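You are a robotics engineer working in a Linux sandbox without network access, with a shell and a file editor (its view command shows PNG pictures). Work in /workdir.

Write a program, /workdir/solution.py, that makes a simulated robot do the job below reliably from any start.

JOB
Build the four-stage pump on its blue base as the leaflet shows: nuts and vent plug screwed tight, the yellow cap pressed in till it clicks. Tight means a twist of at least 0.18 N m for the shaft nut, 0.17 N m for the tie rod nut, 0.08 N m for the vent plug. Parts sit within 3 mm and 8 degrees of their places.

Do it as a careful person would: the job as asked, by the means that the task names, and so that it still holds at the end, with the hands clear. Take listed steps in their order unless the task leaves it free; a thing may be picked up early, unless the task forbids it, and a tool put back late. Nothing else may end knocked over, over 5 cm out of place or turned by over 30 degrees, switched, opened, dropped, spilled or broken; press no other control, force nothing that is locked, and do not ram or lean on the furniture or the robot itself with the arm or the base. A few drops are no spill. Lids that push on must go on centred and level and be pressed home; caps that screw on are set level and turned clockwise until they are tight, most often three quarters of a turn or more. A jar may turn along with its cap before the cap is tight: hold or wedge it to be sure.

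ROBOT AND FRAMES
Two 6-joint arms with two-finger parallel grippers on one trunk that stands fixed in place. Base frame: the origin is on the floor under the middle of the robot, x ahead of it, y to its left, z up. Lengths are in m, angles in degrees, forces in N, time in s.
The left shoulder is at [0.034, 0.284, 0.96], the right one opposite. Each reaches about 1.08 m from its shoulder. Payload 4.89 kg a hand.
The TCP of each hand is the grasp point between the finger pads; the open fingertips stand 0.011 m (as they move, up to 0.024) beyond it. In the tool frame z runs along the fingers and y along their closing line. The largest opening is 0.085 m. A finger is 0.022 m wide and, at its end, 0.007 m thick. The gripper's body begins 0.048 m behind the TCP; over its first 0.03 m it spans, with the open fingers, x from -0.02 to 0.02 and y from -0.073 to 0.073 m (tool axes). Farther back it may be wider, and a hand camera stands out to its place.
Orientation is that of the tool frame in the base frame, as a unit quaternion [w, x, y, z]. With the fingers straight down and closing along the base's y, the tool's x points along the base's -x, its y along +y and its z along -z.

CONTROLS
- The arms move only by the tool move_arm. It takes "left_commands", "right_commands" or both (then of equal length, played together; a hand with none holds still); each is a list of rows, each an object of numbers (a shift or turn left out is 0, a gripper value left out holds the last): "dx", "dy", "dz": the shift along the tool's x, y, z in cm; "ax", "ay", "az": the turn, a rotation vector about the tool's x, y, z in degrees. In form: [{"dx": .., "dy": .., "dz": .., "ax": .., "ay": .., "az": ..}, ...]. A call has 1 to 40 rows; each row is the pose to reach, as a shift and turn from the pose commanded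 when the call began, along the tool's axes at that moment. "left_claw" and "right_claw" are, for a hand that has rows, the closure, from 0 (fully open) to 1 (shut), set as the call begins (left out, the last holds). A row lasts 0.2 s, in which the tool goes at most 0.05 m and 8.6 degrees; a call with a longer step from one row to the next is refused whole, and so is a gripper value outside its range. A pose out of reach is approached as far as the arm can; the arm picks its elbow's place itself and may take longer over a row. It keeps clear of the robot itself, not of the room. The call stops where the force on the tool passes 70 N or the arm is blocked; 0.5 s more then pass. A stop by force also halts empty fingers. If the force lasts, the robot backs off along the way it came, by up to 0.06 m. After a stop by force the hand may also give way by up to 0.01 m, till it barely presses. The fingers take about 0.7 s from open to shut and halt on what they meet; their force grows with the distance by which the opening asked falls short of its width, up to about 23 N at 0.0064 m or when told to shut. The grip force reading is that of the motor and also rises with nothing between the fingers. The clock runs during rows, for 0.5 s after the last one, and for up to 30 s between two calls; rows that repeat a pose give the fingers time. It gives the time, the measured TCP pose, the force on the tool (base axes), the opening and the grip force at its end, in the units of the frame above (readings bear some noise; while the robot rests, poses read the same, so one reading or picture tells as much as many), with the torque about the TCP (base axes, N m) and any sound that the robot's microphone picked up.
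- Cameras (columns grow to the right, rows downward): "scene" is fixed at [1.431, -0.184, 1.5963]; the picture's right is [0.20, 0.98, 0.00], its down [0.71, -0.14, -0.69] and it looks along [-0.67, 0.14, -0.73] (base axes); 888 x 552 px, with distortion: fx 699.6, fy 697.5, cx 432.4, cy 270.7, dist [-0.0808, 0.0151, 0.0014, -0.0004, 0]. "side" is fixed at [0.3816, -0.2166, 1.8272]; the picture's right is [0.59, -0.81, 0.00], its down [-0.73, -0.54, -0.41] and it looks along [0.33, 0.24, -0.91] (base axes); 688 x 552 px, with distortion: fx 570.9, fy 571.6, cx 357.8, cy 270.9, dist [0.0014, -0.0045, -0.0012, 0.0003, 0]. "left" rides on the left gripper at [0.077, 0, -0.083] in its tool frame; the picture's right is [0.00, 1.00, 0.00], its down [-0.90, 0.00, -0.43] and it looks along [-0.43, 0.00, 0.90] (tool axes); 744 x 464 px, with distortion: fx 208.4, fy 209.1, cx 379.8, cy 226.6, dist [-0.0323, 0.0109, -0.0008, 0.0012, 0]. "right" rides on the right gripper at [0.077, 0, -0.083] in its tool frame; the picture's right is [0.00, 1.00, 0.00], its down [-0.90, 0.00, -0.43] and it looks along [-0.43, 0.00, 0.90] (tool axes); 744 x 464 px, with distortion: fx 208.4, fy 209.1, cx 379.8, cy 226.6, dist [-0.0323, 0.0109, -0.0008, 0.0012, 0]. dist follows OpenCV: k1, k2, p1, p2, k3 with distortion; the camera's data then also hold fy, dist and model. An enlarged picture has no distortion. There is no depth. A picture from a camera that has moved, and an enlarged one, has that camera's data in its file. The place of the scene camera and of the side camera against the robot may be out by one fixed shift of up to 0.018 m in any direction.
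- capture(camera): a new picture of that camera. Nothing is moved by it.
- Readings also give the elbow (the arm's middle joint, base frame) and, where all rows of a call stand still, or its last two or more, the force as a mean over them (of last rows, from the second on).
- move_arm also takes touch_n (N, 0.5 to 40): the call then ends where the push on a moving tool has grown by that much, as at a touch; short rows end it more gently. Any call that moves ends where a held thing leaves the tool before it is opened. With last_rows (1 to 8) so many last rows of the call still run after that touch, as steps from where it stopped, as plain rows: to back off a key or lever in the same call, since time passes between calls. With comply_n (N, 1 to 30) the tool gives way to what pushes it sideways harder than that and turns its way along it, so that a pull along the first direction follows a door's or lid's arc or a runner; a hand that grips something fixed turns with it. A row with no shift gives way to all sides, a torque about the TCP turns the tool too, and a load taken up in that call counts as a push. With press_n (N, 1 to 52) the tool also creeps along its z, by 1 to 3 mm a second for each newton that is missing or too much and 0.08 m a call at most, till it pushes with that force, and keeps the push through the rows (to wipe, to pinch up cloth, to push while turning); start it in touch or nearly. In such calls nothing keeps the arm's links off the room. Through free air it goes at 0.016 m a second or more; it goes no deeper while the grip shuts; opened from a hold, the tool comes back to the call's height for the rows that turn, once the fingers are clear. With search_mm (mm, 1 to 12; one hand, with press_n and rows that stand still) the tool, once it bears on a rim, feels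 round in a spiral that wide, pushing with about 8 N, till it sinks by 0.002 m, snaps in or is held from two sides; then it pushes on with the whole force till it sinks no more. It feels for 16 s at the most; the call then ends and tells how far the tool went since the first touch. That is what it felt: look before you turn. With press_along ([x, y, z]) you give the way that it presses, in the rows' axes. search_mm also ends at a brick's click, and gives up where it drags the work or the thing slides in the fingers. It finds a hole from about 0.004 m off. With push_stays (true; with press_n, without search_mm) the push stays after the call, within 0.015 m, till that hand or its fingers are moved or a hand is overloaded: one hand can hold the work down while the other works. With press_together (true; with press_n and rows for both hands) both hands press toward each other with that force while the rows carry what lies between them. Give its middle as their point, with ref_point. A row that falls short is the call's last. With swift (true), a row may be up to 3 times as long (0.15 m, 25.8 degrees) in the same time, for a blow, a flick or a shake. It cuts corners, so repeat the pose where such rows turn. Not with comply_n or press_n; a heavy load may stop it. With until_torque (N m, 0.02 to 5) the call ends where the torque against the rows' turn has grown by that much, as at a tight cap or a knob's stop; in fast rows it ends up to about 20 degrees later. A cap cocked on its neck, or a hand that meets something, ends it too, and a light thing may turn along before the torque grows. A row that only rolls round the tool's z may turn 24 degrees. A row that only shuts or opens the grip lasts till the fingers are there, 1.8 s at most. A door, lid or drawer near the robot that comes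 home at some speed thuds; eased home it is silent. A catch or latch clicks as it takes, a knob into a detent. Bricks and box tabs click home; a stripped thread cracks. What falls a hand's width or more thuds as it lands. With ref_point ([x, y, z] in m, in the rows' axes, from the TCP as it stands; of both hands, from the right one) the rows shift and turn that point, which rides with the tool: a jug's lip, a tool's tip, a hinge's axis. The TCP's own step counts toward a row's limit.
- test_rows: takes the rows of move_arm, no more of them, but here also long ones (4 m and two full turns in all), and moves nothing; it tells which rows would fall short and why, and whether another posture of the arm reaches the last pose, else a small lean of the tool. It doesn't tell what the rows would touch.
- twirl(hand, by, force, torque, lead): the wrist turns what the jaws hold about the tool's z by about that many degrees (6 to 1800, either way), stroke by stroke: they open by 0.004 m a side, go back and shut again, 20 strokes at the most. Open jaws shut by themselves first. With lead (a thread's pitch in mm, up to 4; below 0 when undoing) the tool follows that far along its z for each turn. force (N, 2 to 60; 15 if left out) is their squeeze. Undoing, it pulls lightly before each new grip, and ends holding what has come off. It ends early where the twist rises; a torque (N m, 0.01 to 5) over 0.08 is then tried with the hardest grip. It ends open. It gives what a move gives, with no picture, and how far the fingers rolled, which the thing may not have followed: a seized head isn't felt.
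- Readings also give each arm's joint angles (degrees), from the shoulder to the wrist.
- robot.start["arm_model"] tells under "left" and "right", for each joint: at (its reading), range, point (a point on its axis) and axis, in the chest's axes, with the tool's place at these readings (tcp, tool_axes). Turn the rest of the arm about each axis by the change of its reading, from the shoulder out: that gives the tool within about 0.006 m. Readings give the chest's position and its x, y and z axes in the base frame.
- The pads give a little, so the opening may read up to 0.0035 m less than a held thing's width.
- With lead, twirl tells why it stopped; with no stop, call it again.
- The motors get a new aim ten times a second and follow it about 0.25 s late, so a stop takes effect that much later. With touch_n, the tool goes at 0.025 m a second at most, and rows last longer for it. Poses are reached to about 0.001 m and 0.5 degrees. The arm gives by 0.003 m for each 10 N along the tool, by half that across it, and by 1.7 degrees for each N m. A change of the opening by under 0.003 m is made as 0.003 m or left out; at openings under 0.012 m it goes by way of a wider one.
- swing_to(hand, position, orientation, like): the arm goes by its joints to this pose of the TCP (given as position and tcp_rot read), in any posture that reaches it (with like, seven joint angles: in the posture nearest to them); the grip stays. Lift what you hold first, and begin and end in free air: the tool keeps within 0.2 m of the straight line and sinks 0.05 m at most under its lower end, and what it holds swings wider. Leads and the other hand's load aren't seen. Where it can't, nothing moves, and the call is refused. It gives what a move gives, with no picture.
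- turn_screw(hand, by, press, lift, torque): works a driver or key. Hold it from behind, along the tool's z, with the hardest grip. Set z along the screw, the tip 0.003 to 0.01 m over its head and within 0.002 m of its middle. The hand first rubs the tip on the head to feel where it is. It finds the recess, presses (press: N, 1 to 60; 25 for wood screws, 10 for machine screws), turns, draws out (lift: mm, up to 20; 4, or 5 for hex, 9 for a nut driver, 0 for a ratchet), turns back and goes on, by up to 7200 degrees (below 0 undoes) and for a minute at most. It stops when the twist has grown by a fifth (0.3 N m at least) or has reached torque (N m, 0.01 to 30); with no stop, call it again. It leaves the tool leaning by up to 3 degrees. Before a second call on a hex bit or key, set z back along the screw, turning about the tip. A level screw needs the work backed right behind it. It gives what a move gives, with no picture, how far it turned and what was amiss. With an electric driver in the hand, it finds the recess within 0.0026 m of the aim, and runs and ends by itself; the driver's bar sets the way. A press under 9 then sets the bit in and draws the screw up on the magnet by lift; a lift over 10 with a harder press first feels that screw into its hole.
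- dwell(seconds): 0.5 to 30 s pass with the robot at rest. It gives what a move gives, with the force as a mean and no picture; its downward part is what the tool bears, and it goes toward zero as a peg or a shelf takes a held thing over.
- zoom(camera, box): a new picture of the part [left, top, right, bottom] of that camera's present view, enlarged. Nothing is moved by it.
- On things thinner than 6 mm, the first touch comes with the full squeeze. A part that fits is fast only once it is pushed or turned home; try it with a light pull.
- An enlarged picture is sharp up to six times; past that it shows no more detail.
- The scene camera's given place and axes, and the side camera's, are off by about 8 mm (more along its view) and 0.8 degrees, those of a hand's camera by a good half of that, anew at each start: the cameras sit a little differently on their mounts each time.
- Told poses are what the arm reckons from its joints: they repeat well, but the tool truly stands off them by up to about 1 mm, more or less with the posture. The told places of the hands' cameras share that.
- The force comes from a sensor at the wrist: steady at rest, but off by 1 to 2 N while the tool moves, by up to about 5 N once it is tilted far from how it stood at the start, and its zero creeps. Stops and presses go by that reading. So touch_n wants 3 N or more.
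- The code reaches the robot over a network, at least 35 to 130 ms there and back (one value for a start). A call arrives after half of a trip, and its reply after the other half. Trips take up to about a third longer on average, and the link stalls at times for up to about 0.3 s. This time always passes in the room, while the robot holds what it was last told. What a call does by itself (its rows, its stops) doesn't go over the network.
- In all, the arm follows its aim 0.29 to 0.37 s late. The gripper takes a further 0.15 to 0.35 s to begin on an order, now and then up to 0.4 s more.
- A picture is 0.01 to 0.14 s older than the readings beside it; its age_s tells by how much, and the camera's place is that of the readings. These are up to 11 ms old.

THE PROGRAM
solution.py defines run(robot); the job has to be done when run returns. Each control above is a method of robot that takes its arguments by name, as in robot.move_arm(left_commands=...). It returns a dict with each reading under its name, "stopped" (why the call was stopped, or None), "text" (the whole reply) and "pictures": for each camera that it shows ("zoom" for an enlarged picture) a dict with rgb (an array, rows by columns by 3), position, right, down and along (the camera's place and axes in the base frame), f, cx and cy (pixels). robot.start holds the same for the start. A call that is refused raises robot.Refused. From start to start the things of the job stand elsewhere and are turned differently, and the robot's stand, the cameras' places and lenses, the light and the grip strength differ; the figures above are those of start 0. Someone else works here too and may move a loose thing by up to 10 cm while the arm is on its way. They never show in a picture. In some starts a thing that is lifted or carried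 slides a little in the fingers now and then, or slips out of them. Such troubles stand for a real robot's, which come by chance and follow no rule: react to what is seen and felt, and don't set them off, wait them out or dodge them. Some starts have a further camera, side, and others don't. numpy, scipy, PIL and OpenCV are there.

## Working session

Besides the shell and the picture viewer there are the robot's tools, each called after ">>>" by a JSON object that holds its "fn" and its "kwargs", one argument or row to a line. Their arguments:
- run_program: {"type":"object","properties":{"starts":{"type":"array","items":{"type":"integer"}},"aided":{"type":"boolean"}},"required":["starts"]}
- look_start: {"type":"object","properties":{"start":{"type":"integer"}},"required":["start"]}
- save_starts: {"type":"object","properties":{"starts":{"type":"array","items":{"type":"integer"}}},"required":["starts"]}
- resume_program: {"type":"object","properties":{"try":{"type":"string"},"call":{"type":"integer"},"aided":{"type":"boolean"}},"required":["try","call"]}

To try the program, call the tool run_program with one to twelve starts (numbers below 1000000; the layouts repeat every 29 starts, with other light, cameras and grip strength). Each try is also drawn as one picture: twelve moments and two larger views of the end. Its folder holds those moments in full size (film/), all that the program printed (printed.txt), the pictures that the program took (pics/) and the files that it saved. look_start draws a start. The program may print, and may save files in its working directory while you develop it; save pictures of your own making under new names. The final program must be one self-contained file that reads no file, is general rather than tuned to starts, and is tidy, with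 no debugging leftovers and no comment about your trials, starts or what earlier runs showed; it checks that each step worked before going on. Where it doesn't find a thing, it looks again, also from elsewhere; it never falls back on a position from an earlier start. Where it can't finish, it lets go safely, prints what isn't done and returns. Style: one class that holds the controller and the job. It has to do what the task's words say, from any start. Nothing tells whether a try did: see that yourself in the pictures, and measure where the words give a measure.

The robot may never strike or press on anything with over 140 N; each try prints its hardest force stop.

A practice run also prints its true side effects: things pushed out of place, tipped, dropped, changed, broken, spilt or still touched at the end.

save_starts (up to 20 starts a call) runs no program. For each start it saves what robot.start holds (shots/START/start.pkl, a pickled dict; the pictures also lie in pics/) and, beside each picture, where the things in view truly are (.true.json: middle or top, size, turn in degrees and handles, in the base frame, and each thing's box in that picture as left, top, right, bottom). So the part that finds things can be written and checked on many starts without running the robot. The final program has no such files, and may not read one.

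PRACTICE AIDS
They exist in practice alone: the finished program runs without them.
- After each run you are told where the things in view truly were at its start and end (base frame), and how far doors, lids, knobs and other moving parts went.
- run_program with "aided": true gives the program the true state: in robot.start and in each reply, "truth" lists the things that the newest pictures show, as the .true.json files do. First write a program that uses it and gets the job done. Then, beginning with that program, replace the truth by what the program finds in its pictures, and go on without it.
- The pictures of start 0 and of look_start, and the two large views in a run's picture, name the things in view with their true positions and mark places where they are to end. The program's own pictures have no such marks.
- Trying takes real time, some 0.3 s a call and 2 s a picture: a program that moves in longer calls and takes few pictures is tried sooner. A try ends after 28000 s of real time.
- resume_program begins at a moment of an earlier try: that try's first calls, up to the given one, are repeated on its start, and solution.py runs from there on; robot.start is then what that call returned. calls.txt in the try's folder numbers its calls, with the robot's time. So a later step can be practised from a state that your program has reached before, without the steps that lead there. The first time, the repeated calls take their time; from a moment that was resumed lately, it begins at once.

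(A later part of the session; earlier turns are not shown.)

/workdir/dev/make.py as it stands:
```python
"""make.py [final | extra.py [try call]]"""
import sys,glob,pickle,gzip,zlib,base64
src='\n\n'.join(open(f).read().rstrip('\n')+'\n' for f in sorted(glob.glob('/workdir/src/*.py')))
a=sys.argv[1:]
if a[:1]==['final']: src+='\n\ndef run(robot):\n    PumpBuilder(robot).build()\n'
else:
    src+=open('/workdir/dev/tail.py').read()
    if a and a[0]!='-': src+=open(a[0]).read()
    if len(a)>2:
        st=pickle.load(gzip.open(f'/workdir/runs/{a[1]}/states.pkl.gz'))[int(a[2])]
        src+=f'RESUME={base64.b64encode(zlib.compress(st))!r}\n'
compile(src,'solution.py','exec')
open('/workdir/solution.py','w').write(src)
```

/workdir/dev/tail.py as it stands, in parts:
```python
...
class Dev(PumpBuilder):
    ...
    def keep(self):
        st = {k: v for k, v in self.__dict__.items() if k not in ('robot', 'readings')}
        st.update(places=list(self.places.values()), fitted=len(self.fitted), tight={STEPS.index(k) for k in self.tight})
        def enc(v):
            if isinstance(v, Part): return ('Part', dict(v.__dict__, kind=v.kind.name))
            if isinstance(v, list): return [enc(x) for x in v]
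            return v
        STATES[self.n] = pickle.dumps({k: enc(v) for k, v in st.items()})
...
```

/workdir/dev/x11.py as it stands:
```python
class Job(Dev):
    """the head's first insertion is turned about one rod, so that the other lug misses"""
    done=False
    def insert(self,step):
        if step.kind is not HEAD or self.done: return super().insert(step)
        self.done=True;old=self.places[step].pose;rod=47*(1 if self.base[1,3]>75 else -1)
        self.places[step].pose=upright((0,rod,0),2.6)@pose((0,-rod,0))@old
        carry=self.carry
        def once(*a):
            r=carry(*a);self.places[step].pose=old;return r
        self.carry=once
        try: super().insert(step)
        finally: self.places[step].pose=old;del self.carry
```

```bash
cd /workdir && wc -l src/*.py && sed -n 1,420p src/d_job.py
```

```text
  105 src/a_head.py
  189 src/a_kinds.py
  140 src/b_body.py
  261 src/c_view.py
  949 src/d_job.py
 1644 total
# The job

CELL = 4.0
GRID = np.mgrid[500:1400:CELL, -900:900:CELL, BENCH:BENCH + 1].transpose(1, 2, 3, 0)[:, :, 0]
PLAY = 14.0     # by how much the fingers open wider than a loose part
SNUG = 8.0      # the same, for a part on the pump
NARROW = 17.0   # the opening of a hand that only looks or feels
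WIDE = 85.0     # the largest opening
CARRY = 50.0    # fingertips and loads travel this high, over the tallest loose part
STROKE = 330.0  # how far the wrist turns between two grips
FAST = 23.9     # how far it turns in one row
SLOW = 9.0      # the same, where a thread may come tight
TRIES = 10      # how often a step is taken up
KNOCKS = 3      # after so many stops by force, nothing is tried again


class Hitch(Exception):
    """Something did not go as planned, and the step has to be taken up again."""


class Misfit(Hitch):
    """A hitch after which the base's place is in doubt."""


class Plan(NamedTuple):
    """One carry: the tool's pose on the part and, unless it goes to its seat, the pose in which it is set down."""
    hand: str
    part: Part
    take: np.ndarray
    goal: np.ndarray = None


def cells(points):
    """The index of these points in GRID."""
    return tuple(np.clip(np.rint((points - GRID[0, 0]) / CELL).astype(int), 0, np.array(GRID.shape) - 1).T[:2])


class PumpBuilder:
    """Controls the robot and does the job. One hand works at a time, while the other is parked."""

    def __init__(self, robot):
        self.robot = robot
        self.readings = dict(robot.start)
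        self.sounds = ""                                           # what was heard during the present step
        self.lenses = {name: (picture["f"], (picture["cx"], picture["cy"]), np.array(picture["rgb"].shape[1::-1]))
                       for name, picture in robot.start["pictures"].items()}
        self.hand = HANDS[1]                                       # the working hand
        self.aims = {hand: self.measured(hand) for hand in HANDS}  # the poses last commanded
        self.tools = {hand: [] for hand in HANDS}                  # readings of each tool from its told camera
        self.mounts = {hand: np.eye(4) for hand in HANDS}          # each camera's true pose from its told one
        self.benches = dict.fromkeys(HANDS, BENCH)                 # the bench's height, as each arm reckons it
        self.bases = dict.fromkeys(HANDS, pose(BENCH * UP))        # the base's pose, likewise
        self.mat = np.zeros(GRID.shape[:2], bool)                  # which cells of GRID are bare mat
        self.clutter = np.zeros((0, 3))                            # points on all that is no part of the pump
        self.places = {step: Part(step.kind, pose(step.seat)) for step in STEPS}  # in the base's frame
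        self.fitted = []                                           # those of the places that are filled
        self.tight = set()                                         # the steps whose part was felt to be tight
        self.loose = []                                            # the parts on the bench
        self.misses = []                                           # tool poses in which taking a part has failed
        self.held = None                                           # a part, with its pose in the tool's frame
        self.stray = None                                          # a part that has to be seen again
        self.hitch = None                                          # the last hitch in the present step
        self.knocks = 0                                            # how often the force has stopped the arm

    @property
    def hands(self):
        """Both hands, the working one first."""
        return sorted(HANDS, key=lambda hand: hand != self.hand)

    @property
    def aim(self):
        return self.aims[self.hand]

    @property
    def bench(self):
        return self.benches[self.hand]

    @property
    def base(self):
        return self.bases[self.hand]

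    @property
    def deck(self):
        """The height of the pump's topmost wide face."""
        return max([BODY.top] + [part.pose[2, 3] + part.kind.face[1] for part in self.fitted if part.kind.radius > 20])

    @property
    def gap(self):
        return 1000 * self.readings[f"{self.hand}_finger_gap"]

    @property
    def wrist(self):
        """By how much the wrist is turned anticlockwise from its middle."""
        return SIDE[self.hand] * self.readings[f"{self.hand}_joint angles"][-1]

    @property
    def twist(self):
        """The reading of the torque against a clockwise turn."""
        return self.readings[f"{self.hand}_wrist_torque"][2]

    def measured(self, hand=None):
        hand = hand or self.hand
        turn = Rotation.from_quat(np.roll(self.readings[f"{hand}_tcp_rot"], -1)).as_rotvec(degrees=True)
        return pose(1000 * np.array(self.readings[f"{hand}_position"]), turn)

    def seat(self, step):
        return self.base @ self.places[step].pose

    # Moving

    def call(self, control, **arguments):
        try:
            reply = getattr(self.robot, control)(**arguments)
        except self.robot.Refused as refusal:
            raise Hitch(f"the robot refused: {refusal}") from refusal
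        self.readings.update(reply)
        self.sounds += reply["text"].partition("heard:")[2].partition("\n")[0]
        return reply

    def send(self, rows, gap=None, **options):
        """Plays rows of shifts and turns on the working hand. Returns whether a touch or a twist ended them."""
        options[f"{self.hand}_commands"] = [dict(zip(("dx", "dy", "dz", "ax", "ay", "az"), row))
                                            for row in np.divide(rows, (10, 10, 10, 1, 1, 1)).tolist()]
        if gap is not None:
            options[f"{self.hand}_claw"] = float(np.clip(1 - gap / WIDE, 0, 1))
        stopped = self.call("move_arm", **options)["stopped"] or ""
        self.knocks += "passed its limit" in stopped
        start, end, now = self.aim, self.aim @ pose(rows[-1][:3], rows[-1][3:]), self.measured()
        if "on the row's line" in stopped:
            way = (end - start)[:3, 3]
            end = shifted(end, way * ((now - end)[:3, 3] @ way) / max(way @ way, 1e-6))
        miss = inv(end) @ now
        astray = norm(miss[:3, 3]) > 5 or norm(turn_of(miss)) > 3
        # Readings scatter round the commanded pose, so that is taken to lie halfway to them.
        halfway = end @ pose(miss[:3, 3] / 2, turn_of(miss) / 2)
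        self.aims[self.hand] = now if astray or "measured one" in stopped else halfway
        if self.held and ("left the tool" in stopped or self.gap < 3):
            self.release(SNUG)
            raise Hitch("it slipped out of the fingers")
        if "asked" in stopped or "search_mm" in options:
            return True
        if stopped and "left the tool" not in stopped or astray and "out of reach" in self.readings["text"]:
            raise Misfit(stopped or "the arm fell short")
        return False

    def move(self, *goals, stride=45.0, **options):
        """Moves the working hand through the goals. Returns whether a touch ended the move."""
        way = []
        for a, b in itertools.pairwise(map(coordinates, (self.aim, *goals))):
            count = int(max(norm(b[:3] - a[:3]) / stride, norm(b[3:] - a[3:]) / 7.6)) + 1
            way += [tool_pose(*point) for point in np.linspace(a, b, count + 1)[1:]]
        while way:
            steps = (inv(self.aim) @ tool for tool in way[:40])
            rows = list(itertools.takewhile(lambda row: norm(row[3:]) < 165,
                                            (np.append(step[:3, 3], turn_of(step)) for step in steps)))
            if self.send(rows, **options):
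                return True
            del way[:len(rows)]
        return False

    def grip(self, gap):
        self.send(np.zeros((1, 6)), gap)

    def roll(self, angle, position, stride=FAST, **options):
        """Turns the hand clockwise round its own axis while it goes to the position."""
        end = np.append(apply(inv(self.aim), position), (0, 0, angle))
        return self.send(np.linspace(0, end, int(abs(angle) / stride) + 2)[1:], **options)

    def push_down(self, force, **options):
        self.send(np.zeros((6, 6)), press_n=force, press_along=(-self.aim[2, :3]).tolist(), **options)

    def grope(self):
        """Feels round with what the fingers hold, under a light push, until it sinks."""
        self.push_down(6, search_mm=4)
        self.aims[self.hand] = self.measured()

    def route(self, goal, vias, obstacles):
        """The cost and the poses of a way through some points to over the goal, high enough to clear everything."""
        start, end = coordinates(self.aim), coordinates(goal)
        line = [start]
        for a, b in itertools.pairwise((start, *(np.append(via, end[2:]) for via in vias), end)):
            count = int(max(norm(b[:2] - a[:2]) / 22, norm(b[3:] - a[3:]) / 7.5)) + 1
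            line += list(np.linspace(a, b, count + 1)[1:])
        load = self.held and self.held.points
        lowest = self.bench + CARRY + (load[:, 2].max() if self.held else fingertip(self.gap))
        heights, cost = [], 0.0
        for x, y, z, yaw, lean in line:
            if self.held:
                z = end[2] if norm(self.base[:2, 3] - (x, y)) < 110 else lowest
                cost += 40 * np.any(norm(obstacles[:, :2] - (x, y), axis=1) < self.held.kind.radius + 12)
            for z in max(z, lowest) + np.arange(0, 200, 12):
                tool = within_reach(self.hand, tool_pose(x, y, z, yaw, lean))
                if clearance(self.hand, shifted(tool, -9 * UP), self.gap, obstacles, load) > 8:
                    break
            else:
                cost += 1e4
            heights.append(z)
        heights = maximum_filter1d(heights, 3)
        heights = np.minimum(np.maximum.accumulate(heights), np.maximum.accumulate(heights[::-1])[::-1])
        poses = [within_reach(self.hand, tool_pose(x, y, z, yaw, lean))
                 for (x, y, _, yaw, lean), z in zip(line, heights)]
        cost += sum(norm((a - b)[:3, 3]) for a, b in itertools.pairwise([self.aim, *poses, goal]))
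        return cost, [poses[0], *poses, poses[-1]]  # a repeated pose keeps the arm from cutting the corner

    def travel(self, goal, gap=None):
        """Takes the hand to a pose over the bench. Loads are carried low, over bare mat where that is near,
        and onto the pump from the front, between the tie rods."""
        goal, obstacles = within_reach(self.hand, goal), self.obstacles()
        arriving = self.held and apart(goal, self.base) < 70 < apart(self.aim, self.base)
        gate = [goal[:2, 3] - (110, 0)] if arriving else []
        routes = [self.route(goal, gate, obstacles)]
        if apart(self.aim, goal) > 60 and (self.held or routes[0][0] > 1e4):
            spots, middle = self.free_spots(40), (self.aim + goal)[:2, 3] / 2
            vias = {tuple(spots[norm(spots - middle - shift, axis=1).argmin()])
                    for shift in itertools.product((-160, -70, 0, 70), (-80, 0, 80)) if len(spots)}
            routes += [self.route(goal, [via, *gate], obstacles) for via in vias]
        way, gap = min(routes, key=lambda route: route[0])[1], gap or self.gap
        cramped = self.is_cramped(goal, gap)
        self.move(*way, *[] if cramped else [goal])
        if abs(gap - self.gap) > 3:
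            self.grip(gap)
        if cramped and self.move(goal, touch_n=8):
            raise Misfit("the hand met something")

    def is_cramped(self, tool, gap):
        """Whether the hand has little room in a pose, with its fingers as they are or at the gap."""
        obstacles = self.obstacles()
        return min(clearance(self.hand, tool, opening, obstacles) for opening in (gap, self.gap)) < 10

    def hover(self, tool, gap):
        """Takes the empty hand to a pose, or as far over it as is needed to keep clear."""
        while self.is_cramped(within_reach(self.hand, tool), gap):
            tool = shifted(tool, 12 * UP)
        self.travel(tool, gap)

    def park(self):
        self.travel(tool_pose(560, 520 * SIDE[self.hand], 1020, 0, 0))

    def use(self, hand):
        if hand != self.hand:
            self.park()
            self.hand = hand

    # Looking

    def look(self, point, radius):
        """An enlarged picture, by the working hand's camera, of what lies within the radius of the point."""
        local = apply(inv(self.measured() @ pose((77, 0, -83), (0, -25.5, 0)) @ pose(turn=(0, 0, 90))), point)
        focal, centre, size = self.lenses[self.hand]
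        half = size * np.clip(focal * radius / local[2] / size[1], 0.085, 0.27)
        middle = np.clip(focal * local[:2] / local[2] + centre, half, size - half)
        reply = self.call("zoom", camera=self.hand, box=[int(edge) for edge in (*(middle - half), *(middle + half))])
        view = View(reply["pictures"]["zoom"], self.mounts[self.hand], self.measured(), self.gap)
        # The camera's pose is told with less noise than the tool's, so the tool is placed by the camera.
        self.tools[self.hand].append(inv(view.told) @ view.tool)
        view.tool = view.told @ np.mean(self.tools[self.hand], axis=0)
        return view

    def look_round(self, point, radius, height, yaws):
        """Pictures of a point from several sides, with the hand at a height over it."""
        views = []
        for yaw in sorted(yaws, reverse=bool(yaw_of(self.aim) > 0)):
            self.hover(tool_pose(*point + height * UP, yaw, 0), WIDE)
            views.append(self.look(point, radius))
        return views

    def overlook(self, x, y, yaw=0.0):
        """A wide picture of the bench round a point, from high up."""
        if y * SIDE[self.hand] < -100:
            self.use(HANDS[int(y < 0)])
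        point = np.array([x, y, self.bench])
        for lean in range(0, 45, 5):
            tool = tool_pose(*point, yaw, lean) @ pose((0, 0, -270 / np.cos(np.radians(lean))))
            if arm_line(self.hand, tool)[1] > 0:
                break
        self.hover(tool, NARROW)
        return self.look(point, 220)

    def sweep(self):
        """Wide pictures of the whole bench, taken as they are called for."""
        for yaw, side in itertools.product((0, -45), (SIDE[self.hand], -SIDE[self.hand])):
            for x, y in ((730, 110), (980, 110), (980, 370), (940, 620), (700, 620), (730, 370)):
                yield self.overlook(x, y * side, yaw * side)

    def on_plate(self, points, margin):
        return np.all(np.abs(apply(inv(self.base), points)) < np.add(PLATE, margin), axis=-1)

    # Surveying

    def survey(self):
        """Looks over the bench with both hands: calibrates their cameras and finds the base and the parts."""
        views = {}
        for hand in HANDS:
            self.use(hand)
            views[hand] = [self.overlook(x, y * SIDE[hand], yaw * SIDE[hand]) for x, y, yaw in (
                (760, 300, 80), (760, 470, 0), (990, 440, 0), (990, 150, 0), (760, 130, 0), (760, 300, -80))]
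            self.calibrate(views[hand])
        self.locate_base(sum(views.values(), []))
        self.chart(sum(views.values(), []))
        for hand in reversed(HANDS):
            self.use(hand)
            self.feel_bench()
            mark = min(self.loose, key=lambda part: self.remoteness(part.pose[:2, 3]) - 300 * part.score
                       - 4 * min(part.kind.radius, 25))
            self.calibrate(views[hand] + self.look_round(mark.pose[:3, 3], 80, 75, (-100, 0, 100)))
            self.measure_base([hand])

    def remoteness(self, spot):
        """How unhandy a spot is for the working hand: far from its side of the bench, or close to the base."""
        return norm(spot - (740, 300 * SIDE[self.hand])) - 3 * min(norm(spot - self.base[:2, 3]), 170)

    def calibrate(self, views):
        """Finds the camera's true place on the hand, from parts that show in several pictures."""
        marks, sightings = [], []
        for view in views:
            for part in view.find_parts(self.bench):
                if part.score > 0.6:
                    marks.append(part)
                    mark = next(number for number, other in enumerate(marks)
                                if other.kind is part.kind and apart(other.pose, part.pose) < 25)
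                    face = apply(part.pose, (0, 0, part.kind.face[1]))
                    sightings.append((mark, view, view.project(face), face[2]))
        if not sightings:
            raise Hitch("no parts are to be seen")
        numbers = np.array([sighting[0] for sighting in sightings])
        same = numbers[:, None] == numbers

        def misses(change):
            self.mounts[self.hand][:] = pose(change[:3], change[3:])
            places = np.array([view.ground(pixel, height)[:2] for _, view, pixel, height in sightings])
            scatter = places - same @ places / same.sum(axis=1, keepdims=True)
            return np.r_[scatter.ravel() / 0.25, change[:3] / 6, change[3:] / 0.6]

        misses(least_squares(misses, np.zeros(6), loss="soft_l1").x)

    def feel_bench(self):
        """Measures the bench's height by touching bare mat. An unexpected height has to be found twice."""
        heights = [self.bench]
        for _ in range(6):
            spot = np.append(min(self.free_spots(40), key=self.remoteness), self.bench)
            touch = tool_pose(*spot + fingertip(NARROW) * UP, 0, 0)
            self.hover(shifted(touch, CARRY * UP), NARROW)
            self.note(self.look(spot, 85))
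            if not self.is_cramped(touch, NARROW) and self.move(shifted(touch, -10 * UP), stride=4, touch_n=4):
                height = self.aim[2, 3] - fingertip(self.gap)
                if any(abs(height - other) < 2.2 for other in heights):
                    self.benches[self.hand] = height
                    return
                heights.append(height)
            self.mat[cells(spot)] = False
        raise Hitch("the bench cannot be felt")

    def locate_base(self, views):
        """Finds the base in these wide pictures or, failing that, in further ones."""
        for view in itertools.chain(views, self.sweep()):
            base, score = view.find_base(self.bench, self.fitted)
            if score > 0.55:
                return self.move_base(base, HANDS)
        raise Hitch("the base is not to be seen")

    def measure_base(self, hands):
        """Measures the base from close above it."""
        for _ in range(3):
            views = self.look_round(apply(self.base, 110 * UP), 90, 100, (-70, 0, 70))
            start = shifted(self.base, (self.bench - self.base[2, 3]) * UP)
            base, support = fit_edges(views, partial(base_edges, self.fitted), start, (10, 10, 0, 0, 0, 7))
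            if support > 0.5:
                return self.move_base(base, hands)
            self.locate_base(self.overlook(*self.base[:2, 3] + (-90, y)) for y in (0, 120, -120))
        raise Misfit("the base cannot be measured")

    def move_base(self, base, hands):
        change = base @ inv(self.base)
        self.bases.update({hand: change @ self.bases[hand] for hand in hands})

    def chart(self, views):
        """Maps the parts, the bare mat, and what else stands on it: low things in its midst, the leaflet behind."""
        for view in views:
            self.note(view, trusted=True)
            green = cv2.blur(sample(view.colours["mat"], view.project(GRID)), (3, 3)) > 0.75
            self.mat |= binary_opening(green, iterations=2)
        if not (self.loose and len(self.free_spots(40))):
            raise Hitch("the mat with the parts is not to be seen")
        for part in self.loose:
            self.mat |= norm(GRID - part.pose[:3, 3], axis=2) < part.kind.extent + 8
        low = GRID[binary_opening(binary_fill_holes(self.mat) & ~self.mat, np.ones((5, 5))) & ~self.on_plate(GRID, 25)]
        hidden = binary_opening(~self.mat, np.ones((25, 1))) & (GRID[..., 0] > self.base[0, 3] + 80)
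        edge = GRID[1:][hidden[1:] & self.mat[:-1]][::3]
        self.clutter = np.vstack([low + 8 * UP, low + 16 * UP])
        for part in self.loose:
            self.clear_round(part)
        self.clutter = np.vstack([self.clutter] + [edge + (0.25 * height, 0, height) for height in range(4, 290, 12)])

    def clear_round(self, part):
        """Takes the clutter beside a part off the map: the part itself hides the mat there."""
        self.clutter = self.clutter[norm(self.clutter - part.middle, axis=1) > part.kind.radius + 28]

    # Finding parts

    def note(self, view, trusted=False):
        """Brings the list of loose parts up to date with a picture. A part that has turned up in a new place
        may have fallen over, which one picture does not always show."""
        self.loose = [part for part in self.loose
                      if view.share("mat", apply(part.pose, ring(*part.kind.face)[:, :3])) < 0.7]
        for part in view.find_parts(self.bench):
            part.sure = trusted and part.score > 0.65
            rivals = [other for other in self.loose if other.overlaps(part)]
            if not self.on_plate(part.pose[:3, 3], 6) and all(
                    (other.sure, other.score) < (part.sure, part.score) for other in rivals):
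                self.loose = [other for other in self.loose if other not in rivals] + [part]

    def forget(self, part):
        self.loose = [other for other in self.loose
                      if not other.overlaps(part) or other.sure and other.kind is not part.kind]

    def lose(self, part):
        """Takes a part off the list, to be sought afresh."""
        self.forget(part)
        self.stray = part
```

```bash
cd /workdir && sed -n 420,949p src/d_job.py | head -c 29000
```

```text
    def suspects(self, view, kind):
        """Points at which the kind's colour shows without a known cause, each with the level that it lies over:
        the mat, the ledge of the base, or the top of the pump."""
        pump = [(part.kind.drums, self.base @ part.pose) for part in self.fitted] + [(POSTS, self.base)]
        known = [(part.kind.drums, part.pose) for part in self.loose if part.sure]
        twins = [((VENT, PORT) if part.kind is HEAD else part.kind.drums, self.base @ part.pose)
                 for part in self.fitted if part.kind is HEAD or part.kind.resembles(kind)]
        leaflet = self.clutter[self.clutter[:, 2] > BENCH + 20]
        near = norm(GRID - self.base[:3, 3], axis=2) < 55
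        for level, area, causes in ((0, binary_fill_holes(self.mat), known + pump + [((BODY, INLET), self.base)]),
                                    (BODY.top - 3, near, known + pump), (self.deck, near, known + twins)):
            for radius in sorted({kind.radius, min(kind.radius, 14)}, reverse=True):
                blobs = view.blobs(kind.colour, radius, self.bench + level + 10)
                for blob in sorted(blobs, key=lambda point: norm(view.project(point) - view.size / 2)):
                    amid = self.on_plate(blob - level * UP, 30) or view.share("mat", blob + ring(40, 0)[:, :3]) > 0.2
                    explained = (any(view.covers(*cause, blob) for cause in causes) or view.passes(leaflet, blob)
                                 or kind.colour == "blue" and self.on_plate(blob, 1))
                    if area[cells(blob)] and amid and not explained:
                        yield blob, level

    def examine(self, kind, point, level):
        """Looks at a point from three sides. Returns whether a part of the kind lies there, and notes it."""
        views = self.look_round(point, kind.extent + 30, 75, (-100, 0, 100))
        parts = [identify(views, other, point, self.bench + level) for other in KINDS if other.resembles(kind)]
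        part = max(filter(None, parts), key=lambda fit: fit.score, default=None)
        if not part or any(norm(apply(self.base, other.middle) - part.middle) < 8 for other in self.fitted):
            return False
        level = (part.pose[2, 3] if part.standing else part.bottom) - self.bench
        part.level = level if level > 1.2 else 0.0
        part.rest_on(self.bench)
        self.forget(part)
        self.clear_round(part)
        self.loose.append(part)
        return part.kind is kind

    def search(self, kind, views):
        """Goes through wide pictures until a part of the kind turns up that is not yet known for sure."""
        examined = []
        for view in views:
            self.note(view)
            for point, level in self.suspects(view, kind):
                if all(norm(point - other) > 7 + kind.radius / 3 for other in examined):
                    examined.append(point)
                    if self.examine(kind, point, level):
                        return True
        return False

    def search_near(self, part):
        """Searches round the place where a part was last. At the pump, a large one may also lean against the shaft,
        and a chamber may hang on the end of a rod or the shaft."""
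        shifts = ((0, 0), (70, 100), (70, -100), (-100, 0))
        nooks = [((0, 0, self.deck + 20), self.deck)] if part.kind.radius > 20 else []
        nooks += [((*post.centre, post.top - 25), post.top - 62) for post in POSTS[1:] if part.kind is CHAMBER]
        return (self.search(part.kind, (self.overlook(*part.middle[:2] + shift) for shift in shifts))
                or apart(part.pose, self.base) < 120
                and any(self.examine(part.kind, apply(self.base, point), level) for point, level in nooks))

    def candidates(self, kind):
        """The loose parts of a kind, of which only those on the pump if there are any. Searches if need be."""
        parts = [part for part in self.loose if part.kind is kind]
        if not any(part.sure for part in parts):
            hints = (self.overlook(*part.middle[:2]) for part in sorted(parts, key=lambda part: -part.score))
            if not self.search(kind, itertools.chain(hints, self.sweep())):
                raise Hitch("none is to be seen")
        parts = sorted((part for part in self.loose if part.kind is kind and part.sure), key=lambda part: -part.score)
        return [part for part in parts if part.level > 30] or parts

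    # Planning

    def obstacles(self, but=None):
        """Points on all that stands on the bench, but for what the fingers may touch of one part.
        After a hitch, the empty hand gives the top of the pump a wide berth."""
        def points(part):
            if part is not but:
                return part.points
            return apply(part.pose, LUG_POINTS) if part.kind is HEAD else np.zeros((0, 3))

        pump = [points(part) for part in self.places.values() if part is but or part in self.fitted]
        if self.hitch and not (self.held or but):
            pump.append(CROWN_POINTS)
        return np.vstack([self.clutter, apply(self.base, np.vstack([BASE_POINTS, *pump])), *map(points, self.loose)])

    def free_spots(self, radius):
        """Points of the mat with nothing within the radius."""
        free = self.mat.astype(np.uint8)
        free[cells(self.obstacles())] = 0
        room = CELL * cv2.distanceTransform(free, cv2.DIST_L2, 5)
        return GRID[::4, ::4, :2][room[::4, ::4] > radius]

    def leaves(self, hand, step, spare, tools):
        """Those of the poses at the seat in which the hand can let go of the step's part, with room to spare.
        Where the palm would meet the shaft's end, they are raised, and the part slides down the rest of the way."""
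        obstacles = self.obstacles(self.places[step])
        for lift in np.arange(0, max(1, 96 - step.seat[2]), 4):
            rise = step.entry + 6 + 4 * spare - step.seat[2] - lift
            raised = [shifted(tool, lift * UP) for tool in tools]
            if found := roomy(hand, raised, step.kind, SNUG, obstacles, rise, 2.5 + spare):
                return found
        return []

    def stances(self, step):
        """The hands and the leans with which the step's part can be fitted, each with its poses; upright first.
        Only the stages' parts may lean much more than they have to."""
        stances = []
        for lean, hand in itertools.product(LEANS[:8], self.hands):
            if stances and lean > 7 and (step.rest or step.kind is HEAD):
                break
            if tools := self.leaves(hand, step, 1, [self.seat(step) @ grasp(step.kind, yaw, lean) for yaw in YAWS]):
                stances.append((hand, lean, tools))
        if not stances:
            raise Hitch("no hand reaches its place")
        return stances

    def takes(self, hand, part, tools, obstacles):
        """Those of the poses in which the hand can take the part, but for any like one that has just failed."""
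        tools = [tool for tool in tools
                 if all(apart(tool, miss) > 15 or norm(turn_of(inv(miss) @ tool)) > 25 for miss in self.misses)]
        return roomy(hand, tools, part.kind, PLAY, obstacles, CARRY, 2)

    def direct_plan(self, step, parts, stances):
        """A carry of one of the parts straight to its seat."""
        for (hand, lean, ends), part in itertools.product(stances, [part for part in parts if part.standing]):
            yaws = [yaw_of(end) - yaw_of(self.base) for end in ends] if step.kind is HEAD else range(0, 360, 10)
            tools = [part.pose @ grasp(part.kind, yaw, lean) for yaw in yaws]
            for take in self.takes(hand, part, tools, self.obstacles(part)):
                return Plan(hand, part, take)
        return None

    def drop_offs(self, hand, held, lean, origin, receiver):
        """Poses on bare mat in which a hand with this lean can leave a part so held, within reach of the
        receiving hand. Those on the way from the origin to the base come first."""
        def detour(spot):
            return norm(spot - origin[:2, 3]) + 1.2 * abs(norm(spot - self.base[:2, 3]) - 170)

        def reached(spot):
            return all(arm_line(arm, tool_pose(*spot, BENCH + 90, 0, tilt))[1] > 12
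                       for arm, tilt in ((hand, max(lean, 0)), (receiver, 0)))

        spots = filter(reached, sorted(self.free_spots(held.kind.extent + 26), key=detour))
        hanging = Part(held.kind, tool_pose(0, 0, 0, 0, lean) @ held.pose)
        tool = tool_pose(*-hanging.middle[:2], -hanging.bottom, 0, lean)
        for spot in itertools.islice(spots, 0, 60, 2):
            tools = [upright((*spot, self.benches[hand]), yaw) @ tool for yaw in YAWS]
            for leave in roomy(hand, tools, held.kind, PLAY, self.obstacles(), CARRY + 10, 6)[::4]:
                yield leave @ held.pose

    def can_stand(self, part):
        """Whether a part stands, or lies so that a hand can right it with room to spare."""
        return part.standing or any(roomy(hand, [take for take, _ in rightings(part) if abs(yaw_of(take)) < 120],
                                          part.kind, PLAY, self.obstacles(), CARRY + 10, 6) for hand in HANDS)

    def relay_plan(self, parts, receiver, useful):
        """A carry of one of the parts to bare mat, with a useful outcome. A fallen part is righted on the way."""
        for part in parts:
            obstacles = self.obstacles(part)
            for lean, ways in itertools.groupby(handlings(part), key=lambda way: way[1]):
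                tools = [tool for tool, _ in ways]
                for hand in self.hands:
                    for take in self.takes(hand, part, tools, obstacles)[:1]:
                        held = Part(part.kind, inv(take) @ part.pose)
                        for goal in self.drop_offs(hand, held, lean, part.pose, receiver):
                            if (useful if part.standing else self.can_stand)(Part(part.kind, goal)):
                                return Plan(hand, part, take, goal)
        return None

    def nudges(self, part):
        """Hands and the ends of strokes with which shut fingers can push a part: by choice where its way is free,
        toward its foot, which may stand it up, and away from the base."""
        def drawback(way):
            return any(solid.query(points + length * way)[0].min() < 2 for length in (10, 20, 30)), bias @ way

        obstacles, points = self.obstacles(part), part.points
        solid = KDTree(obstacles[obstacles[:, 2] > part.bottom + 3])
        bias = part.pose[:3, 2] + (self.base - part.pose)[:3, 3] / apart(self.base, part.pose) / 4
        for way in sorted(ring(1, 0, count=24)[:, :3], key=drawback):
            x, y, _ = part.middle + way * (((points - part.middle) @ way).min() - 16)
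            z = part.bottom + 0.7 * np.ptp(points[:, 2])
            for lean, hand, yaw in itertools.product(SLANTS, self.hands, sorted(YAWS, key=abs)):
                start = tool_pose(x, y, z, yaw, lean) @ pose((0, 0, -fingertip(0)))
                tools = [shifted(start, shift) for shift in (CARRY * UP, 0, 15 * way, 30 * way, 45 * way)]
                if clearance(hand, start, 0, points) > 2 and all(
                        arm_line(hand, tool)[1] > 0 and clearance(hand, tool, 0, obstacles) > 2 for tool in tools):
                    yield hand, start, tools[-1]

    def next_plan(self, step):
        """The next carry that the step calls for. A part that has fallen is cleared up before the others."""
        parts, stances = self.candidates(step.kind), self.stances(step)
        for group in ([part for part in parts if part.level or not part.standing], parts):
            plan = (self.direct_plan(step, group, stances)
                    or self.relay_plan(group, stances[0][0], lambda part: self.direct_plan(step, [part], stances)))
            if plan:
                return plan
        neighbours = [other for other in self.loose if other.sure and other not in parts and any(
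            apart(other.pose, part.pose) < other.kind.extent + part.kind.radius + 20 for part in parts)]
        return self.relay_plan(neighbours, self.hand, lambda part: True)

    # Handling

    def close_on(self, kind, play):
        self.grip(0)
        if abs(self.gap - 2 * kind.radius + 1) > 3:
            self.grip(2 * kind.radius + play)
            raise Hitch("the fingers did not close on it")

    @contextlib.contextmanager
    def gripping(self, kind):
        """Holds a part on the pump, and lets go of it whatever happens."""
        self.close_on(kind, SNUG)
        try:
            yield
        finally:
            self.grip(2 * kind.radius + SNUG)

    def release(self, play):
        self.stray, self.held = Part(self.held.kind, self.measured() @ self.held.pose, self.held.score), None
        self.grip(2 * self.stray.kind.radius + play)

    def pick(self, plan):
        """Looks at the part again from close by, and takes it."""
        part, kind, hold = plan.part, plan.part.kind, inv(plan.part.pose) @ plan.take
        self.use(plan.hand)
        self.misses.append(plan.take)
        self.travel(shifted(plan.take, CARRY * UP), 2 * kind.radius + PLAY)
        part.rest_on(self.bench)
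        view = self.look(part.middle, 85)
        self.note(view)
        seen = view.follow(part, 7)
        if seen.score < part.score * (0.5 if apart(seen.pose, part.pose) < 2.5 else 0.7):
            self.lose(part)
            raise Hitch("it is no longer where it was")
        part.pose, take = seen.pose, seen.pose @ hold
        if not roomy(self.hand, [take], kind, PLAY, self.obstacles(part), 0, 1):
            raise Hitch("something is in the way")
        self.move(shifted(take, (CARRY - 6) * UP))
        if self.move(take, touch_n=8):
            tips = [(0, side * (self.gap / 2 + 4), fingertip(self.gap) - 3) for side in (1, -1)]
            self.clutter = np.vstack([self.clutter, apply(self.measured(), tips)])
            raise Hitch("the fingers met something")
        part.sure = False
        self.close_on(kind, PLAY)
        self.misses.clear()
        self.forget(part)
        view = self.look(part.middle, kind.extent + 14)
        part = view.follow(part, 2.5)
        self.held = Part(kind, inv(view.tool) @ part.pose, part.score)

    def has_slid(self):
        """Whether the held part has moved in the fingers. If so, it is measured again."""
        kind = self.held.kind
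        view = self.look(apply(self.measured(), self.held.middle), kind.extent + 14)
        expected, pivot = view.tool @ self.held.pose, pose((0, 0, kind.waist), -turn_of(self.held.pose))
        same, support = fit_edges([view], kind.edges, expected, (2, 2, 0, 0, 0, 0), pivot)
        starts = [view.tool @ shifted(self.held.pose, (x, 0, z)) for x in (-5, 0, 5) for z in (-5, 0, 5)]
        spin = 3 * (kind is HEAD)
        best = best_fits([view], kind, starts, ((3, 0, 3, 0, 10, spin), (1, 0.7, 1, 0, 3, spin / 2)), pivot)[0]
        change = inv(expected) @ best.pose
        if norm((same - expected)[:3, 3]) < 0.5 and support > best.score - 0.1 and norm(turn_of(change)) < 1.2 \
                and norm(change[:3, 3]) < 2:
            return False
        if best.score < 0.5:
            raise Hitch("it lies askew in the fingers")
        self.held = Part(kind, inv(view.tool) @ best.pose, best.score)
        return True

    def carry(self, goal, height, choose):
        """Brings the held part to a height over the goal, anew whenever it slides in the fingers.
        Returns the pose for letting go, which choose picks from those that put the part at the goal."""
        yaws = [0] if self.held.kind is HEAD or tilt_of(goal) > 45 else range(0, 360, 10)
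        for _ in range(4):
            leaves = choose([placing(turned(goal, yaw), self.held.pose) for yaw in yaws])
            if not leaves:
                break
            self.travel(shifted(leaves[0], ((goal - leaves[0] @ self.held.pose)[2, 3] + height) * UP))
            if not self.has_slid():
                return leaves[0]
        raise Hitch("it lies badly in the fingers")

    def set_down(self, leave):
        """Lowers the held part onto the mat and lets go. Unless it stands, it may roll or tip, and is sought again."""
        self.move(shifted(leave, -1.0 * UP), touch_n=5)
        self.release(PLAY)
        part, self.stray = self.stray, None
        part.rest_on(self.bench)
        if part.standing:
            self.loose.append(part)
        else:
            self.move(self.aim @ pose((0, 0, -40)), touch_n=8)
            self.search_near(part)

    def relay(self, plan):
        self.pick(plan)
        self.set_down(self.carry(plan.goal, CARRY, lambda tools: roomy(
            self.hand, tools, plan.part.kind, PLAY, self.obstacles(), CARRY, 2)))

    def put_aside(self):
        """Sets the held part down on bare mat, upright if it can."""
        lean = np.clip(lean_of(inv(self.held.pose)), -52, max(LEANS))
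        for goal in self.drop_offs(self.hand, self.held, lean, self.aim, self.hand):
            self.travel(shifted(placing(goal, self.held.pose), CARRY * UP))
            return self.set_down(placing(goal, self.held.pose))
        raise Hitch("there is no room to put it down")

    def nudge(self, part):
        """Pushes a part that cannot be taken into the open. Returns whether a hand could get at it."""
        for hand, start, end in self.nudges(part):
            self.use(hand)
            self.travel(shifted(start, CARRY * UP), NARROW)
            self.grip(0)
            if not self.move(start, touch_n=8):
                self.move(end, touch_n=8)
            self.move(shifted(self.aim, 30 * UP), touch_n=8)
            self.lose(part)
            return True
        return False

    def fetch(self, step):
        """Takes a part for the step. First moves it, or what is in the way, if it cannot go straight to its seat."""
        for _ in range(6):
            plan = self.next_plan(step)
            if not plan:
                break
            if plan.goal is None:
                self.use(plan.hand)
                self.measure_port(step)
                return self.pick(plan)
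            self.relay(plan)
        parts = sorted(self.candidates(step.kind), key=lambda part: part.standing)
        if self.misses or not any(map(self.nudge, parts)):
            self.lose(parts[0])
        self.misses.clear()
        raise Hitch("no hand can bring it to its place")

    # Fitting

    def measure_port(self, step):
        """The head has some play on the stack, so its ports are measured before they are filled."""
        if port := {PLUG: VENT, CAP: PORT}.get(step.kind):
            seat, mouth = self.base @ pose(step.seat), ring(port.radius, step.entry - step.seat[2])
            views = self.look_round(seat[:3, 3], 30, 55, [0])
            found, support = fit_edges(views, lambda eye: mouth, seat, (2.5, 2.5, 0, 0, 0, 0))
            if support < 0.4:
                raise Misfit("its port is not to be seen")
            self.places[step].pose = inv(self.base) @ found

    def insert(self, step):
        """Brings the held part over its seat, lowers it as far as it goes, and lets go."""
        def foot(tool):
            return (tool @ self.held.pose)[2, 3] - self.bench

        leave = self.carry(self.seat(step), step.entry + 18 - step.seat[2], partial(self.leaves, self.hand, step, 0))
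        goal, home = shifted(leave, -0.5 * UP), max(step.seat[2] + step.rest, foot(leave)) + 1.2
        self.move(shifted(leave, (step.entry + 8 - foot(leave)) * UP))
        for _ in range(4):
            if not self.move(goal, stride=4, touch_n=5) or foot(self.measured()) < home:
                break
            if foot(self.measured()) > step.entry - 1.5:
                self.grope()
            goal[:2, 3] = self.measured()[:2, 3]
            self.move(shifted(goal, (self.aim - goal)[2, 3] * UP))
        if step.kind is HEAD and foot(self.measured()) > home and self.has_slid():
            # Tipped by a lug that has missed its rod, it jams on the other rod unless it is levelled as it rises.
            over = shifted(self.seat(step), (step.entry + 3 - step.seat[2]) * UP)
            self.move(placing(over, self.held.pose), stride=4, touch_n=25)
        if foot(self.measured()) > max(home, step.entry - 2):
            raise Misfit("it does not go on")
        self.release(SNUG)

    def glance(self, step, rest):
        """Whether one picture from where the hand is shows the step's part no higher than the rest over its seat."""
        seat, kind = self.seat(step), step.kind
        view = self.look(apply(seat, (kind.face[1] + rest) * UP), kind.extent + 15)
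        part = Part(kind, *fit_edges([view], kind.edges, shifted(seat, rest * UP), (1.5, 1.5, 4, 0, 0, 0)))
        return (part.score > 0.68 and view.confirms(part)
                and (part.pose - seat)[2, 3] < rest + 1.4 and apart(part.pose, seat) < 2)

    def gauge(self, step):
        """How far the step's part stands off its seat, seen from two sides; infinite if it is not there."""
        seat, kind, way = self.seat(step), step.kind, step.entry - step.seat[2]
        views = self.look_round(apply(seat, (kind.waist + way / 2) * UP), kind.extent + 15 + way / 3, 60, (-45, 45))
        starts = [seat @ pose(height * UP, (tilt, 0, 0)) for height in np.arange(0, way + 3, 4)
                  for tilt in ((0, -8, 8) if kind is HEAD else [0])]
        part = best_fits(views, kind, starts, ((3, 3, 2.5, 0, 0, 0), (1, 1, 1, 5, 5, 0)), pose(kind.waist * UP))[0]
        if part.score < 0.55 or (part.pose - seat)[2, 3] < -4 or not any(view.confirms(part) for view in views):
            return np.inf
        height = (part.pose - seat)[2, 3] + 0.5 * kind.radius * np.radians(tilt_of(part.pose))
        return max(height, apart(part.pose, seat) - 1)

    def straddle(self, step, height=0.0):
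        """Sets the open fingers round the step's part, which stands at a height over its seat."""
        ways = [([grasp(step.kind, yaw, lean) for yaw in YAWS], 2.5) for lean in LEANS] + [([nip(step.kind)], 1.5)]
        for (grasps, room), hand in itertools.product(ways, self.hands):
            tools = shifted(self.bases[hand] @ self.places[step].pose, height * UP) @ grasps
            if tools := roomy(hand, tools, step.kind, SNUG, self.obstacles(self.places[step]), 5, room):
                self.use(hand)
                tool = min(tools, key=lambda tool: abs(yaw_of(tool) - yaw_of(self.aim)))
                if apart(self.aim, tool) > 2 or abs(self.gap - 2 * step.kind.radius - SNUG) > 3:
                    self.hover(shifted(tool, 30 * UP), 2 * step.kind.radius + SNUG)
                    self.move(shifted(tool, 25 * UP), touch_n=8)
                if self.move(tool, touch_n=8):
                    raise Misfit("the fingers met something")
                return tool
        raise Hitch("no hand reaches it")

    def settle(self, step):
        """Whether the step's part rests on its seat. One that is caught over it is centred and lowered."""
        for tolerance in (1.3, 1.6, 2.2, 3.0):
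            height = self.gauge(step)
            if height == np.inf or height < step.rest + tolerance:
                return height < np.inf
            with contextlib.suppress(Hitch):
                tool = self.straddle(step, height)
                with self.gripping(step.kind):
                    if self.move(shifted(tool, -min(height - step.rest + 1, 8) * UP), stride=3, touch_n=5):
                        self.grope()
        raise Misfit("it is caught over its seat")

    def turn(self, step, centre, angle, torque, stride):
        """One stroke: winds the open hand back, grips, and turns the part. Returns whether the twist rose
        to the torque. The centre is the TCP's place at the end of the stroke."""
        self.roll(self.wrist - angle / 2, centre + step.pitch * angle / 360 * UP)
        idle = self.twist
        with self.gripping(step.kind):
            return self.roll(angle, centre, stride, until_torque=torque + max(0.0, idle - self.twist))

    def run_down(self, step, centre):
        """Screws a part down quickly and without force, to just short of its seat."""
        for _ in range(int(360 * step.rest / step.pitch / STROKE)):
            if self.turn(step, centre, STROKE, min(0.12, step.torque), FAST):
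                break

    def tighten(self, step, centre):
        """Turns a part until the twist passes what is asked, turns it on for a margin, and feels the twist again."""
        felt = False
        for _ in range(7):
            before, felt = felt, self.turn(step, centre, STROKE, step.torque + 0.02, SLOW)
            if before and felt:
                self.tight.add(step)
                break
            if felt:
                self.turn(step, centre, 240, 1.75 * step.torque, SLOW)

    def screw(self, step, *stages):
        """Sets the hand's axis on the part's middle, goes through the stages, and unwinds the wrist."""
        tool, middle = self.straddle(step, 1.0), apply(self.seat(step), step.kind.waist * UP)
        centre, wrist = middle + tool[:3, 2] * (1 - apply(inv(tool), middle)[2]), self.wrist
        try:
            for stage in stages:
                stage(step, centre)
        finally:
            self.roll(self.wrist - wrist, centre + UP)

    def press(self, step):
        """Presses the cap with shut fingers, harder each time, until it has clicked."""
        hand, lean, tools = self.stances(step)[0]
        self.use(hand)
        over = self.seat(step)[:3, 3] + (step.kind.height + 9) * UP
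        tool = tool_pose(*over, yaw_of(tools[0]), lean) @ pose((-min(1.5 * lean, 10), 0, -fingertip(0)))
        self.travel(tool)
        self.grip(0)
        self.move(shifted(tool, -14 * UP), stride=4, touch_n=4)
        for force in (25, 38, 52):
            self.push_down(force)
            if clicked := "snap" in self.sounds or "click" in self.sounds:
                break
        self.aims[self.hand] = shifted(self.measured(), -0.3 * self.readings[f"{self.hand}_force"][2] * UP)
        self.move(tool, within_reach(hand, shifted(tool, 13 * UP)))
        self.grip(50)
        if not clicked:
            raise Hitch("it has not clicked")

    def recover(self, step):
        """Looks for a stray part. Returns whether it is the step's part, and on its seat."""
        if self.stray.kind is step.kind and apart(self.stray.pose, self.seat(step)) < 60 and self.settle(step):
            return True
        self.search_near(self.stray)
        self.stray = None
        return False

    def fit(self, step):
        """Does one step, or takes it up again after a hitch."""
        if not (self.stray and self.recover(step)):
            self.fetch(step)
            self.sounds = ""
            self.insert(step)
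            if not (self.glance(step, step.rest) or self.settle(step)):
                raise Misfit("it is not on its seat")
        if step in TIES:
            self.screw(step, self.run_down)
        elif step.torque:
            self.screw(step, self.run_down, self.tighten)
        elif step.kind is CAP:
            self.press(step)
        if step.rest and not (self.glance(step, 0) or self.gauge(step) < 2.2):
            raise Misfit("it has not gone home")
        self.stray = None
        self.fitted.append(self.places[step])

    def persist(self, name, action):
        """Tries an action until it succeeds, and puts things in order after each hitch."""
        self.hitch = None
        for _ in range(TRIES):
            try:
                if self.held:
                    self.put_aside()
                if isinstance(self.hitch, Misfit) and self.mat.any():
                    self.measure_base(HANDS)
                return action()
            except Hitch as hitch:
                self.hitch = hitch
                print(f"{name}: {hitch}")
                if self.knocks >= KNOCKS:
                    break
        raise self.hitch

    def build(self):
        try:
            self.persist("survey", self.survey)
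            for step in STEPS:
                self.persist(step.kind.name, partial(self.fit, step))
                if step is TIES[1]:  # both tie rod nuts are on, and are tightened by turns
                    for nut in (step, *TIES):
                        self.persist(nut.kind.name, partial(self.screw, nut, self.tighten))
        except Hitch:
            print("Not fitted:", ", ".join(step.kind.name for step in STEPS[len(self.fitted):]))
        for step in STEPS[:len(self.fitted)]:
            if step.torque and step not in self.tight:
                print(f"Not felt to be tight: {step.kind.name}")
        with contextlib.suppress(Hitch):
            self.persist("parking", self.park)
```

```bash
cd /workdir && sed -n 840,949p src/d_job.py; sed -i "s/k not in ('robot', 'readings')/k not in ('robot', 'readings', 'hitch')/" dev/tail.py && python3 dev/make.py dev/x11.py
```

```text
        self.roll(self.wrist - angle / 2, centre + step.pitch * angle / 360 * UP)
        idle = self.twist
        with self.gripping(step.kind):
            return self.roll(angle, centre, stride, until_torque=torque + max(0.0, idle - self.twist))

    def run_down(self, step, centre):
        """Screws a part down quickly and without force, to just short of its seat."""
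        for _ in range(int(360 * step.rest / step.pitch / STROKE)):
            if self.turn(step, centre, STROKE, min(0.12, step.torque), FAST):
                break

    def tighten(self, step, centre):
        """Turns a part until the twist passes what is asked, turns it on for a margin, and feels the twist again."""
        felt = False
        for _ in range(7):
            before, felt = felt, self.turn(step, centre, STROKE, step.torque + 0.02, SLOW)
            if before and felt:
                self.tight.add(step)
                break
            if felt:
                self.turn(step, centre, 240, 1.75 * step.torque, SLOW)

    def screw(self, step, *stages):
        """Sets the hand's axis on the part's middle, goes through the stages, and unwinds the wrist."""
        tool, middle = self.straddle(step, 1.0), apply(self.seat(step), step.kind.waist * UP)
        centre, wrist = middle + tool[:3, 2] * (1 - apply(inv(tool), middle)[2]), self.wrist
        try:
            for stage in stages:
                stage(step, centre)
        finally:
            self.roll(self.wrist - wrist, centre + UP)

    def press(self, step):
        """Presses the cap with shut fingers, harder each time, until it has clicked."""
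        hand, lean, tools = self.stances(step)[0]
        self.use(hand)
        over = self.seat(step)[:3, 3] + (step.kind.height + 9) * UP
        tool = tool_pose(*over, yaw_of(tools[0]), lean) @ pose((-min(1.5 * lean, 10), 0, -fingertip(0)))
        self.travel(tool)
        self.grip(0)
        self.move(shifted(tool, -14 * UP), stride=4, touch_n=4)
        for force in (25, 38, 52):
            self.push_down(force)
            if clicked := "snap" in self.sounds or "click" in self.sounds:
                break
        self.aims[self.hand] = shifted(self.measured(), -0.3 * self.readings[f"{self.hand}_force"][2] * UP)
        self.move(tool, within_reach(hand, shifted(tool, 13 * UP)))
        self.grip(50)
        if not clicked:
            raise Hitch("it has not clicked")

    def recover(self, step):
        """Looks for a stray part. Returns whether it is the step's part, and on its seat."""
        if self.stray.kind is step.kind and apart(self.stray.pose, self.seat(step)) < 60 and self.settle(step):
            return True
        self.search_near(self.stray)
        self.stray = None
        return False

    def fit(self, step):
        """Does one step, or takes it up again after a hitch."""
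        if not (self.stray and self.recover(step)):
            self.fetch(step)
            self.sounds = ""
            self.insert(step)
            if not (self.glance(step, step.rest) or self.settle(step)):
                raise Misfit("it is not on its seat")
        if step in TIES:
            self.screw(step, self.run_down)
        elif step.torque:
            self.screw(step, self.run_down, self.tighten)
        elif step.kind is CAP:
            self.press(step)
        if step.rest and not (self.glance(step, 0) or self.gauge(step) < 2.2):
            raise Misfit("it has not gone home")
        self.stray = None
        self.fitted.append(self.places[step])

    def persist(self, name, action):
        """Tries an action until it succeeds, and puts things in order after each hitch."""
        self.hitch = None
        for _ in range(TRIES):
            try:
                if self.held:
                    self.put_aside()
                if isinstance(self.hitch, Misfit) and self.mat.any():
                    self.measure_base(HANDS)
                return action()
            except Hitch as hitch:
                self.hitch = hitch
                print(f"{name}: {hitch}")
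                if self.knocks >= KNOCKS:
                    break
        raise self.hitch

    def build(self):
        try:
            self.persist("survey", self.survey)
            for step in STEPS:
                self.persist(step.kind.name, partial(self.fit, step))
                if step is TIES[1]:  # both tie rod nuts are on, and are tightened by turns
                    for nut in (step, *TIES):
                        self.persist(nut.kind.name, partial(self.screw, nut, self.tighten))
        except Hitch:
            print("Not fitted:", ", ".join(step.kind.name for step in STEPS[len(self.fitted):]))
        for step in STEPS[:len(self.fitted)]:
            if step.torque and step not in self.tight:
                print(f"Not felt to be tight: {step.kind.name}")
        with contextlib.suppress(Hitch):
            self.persist("parking", self.park)
```

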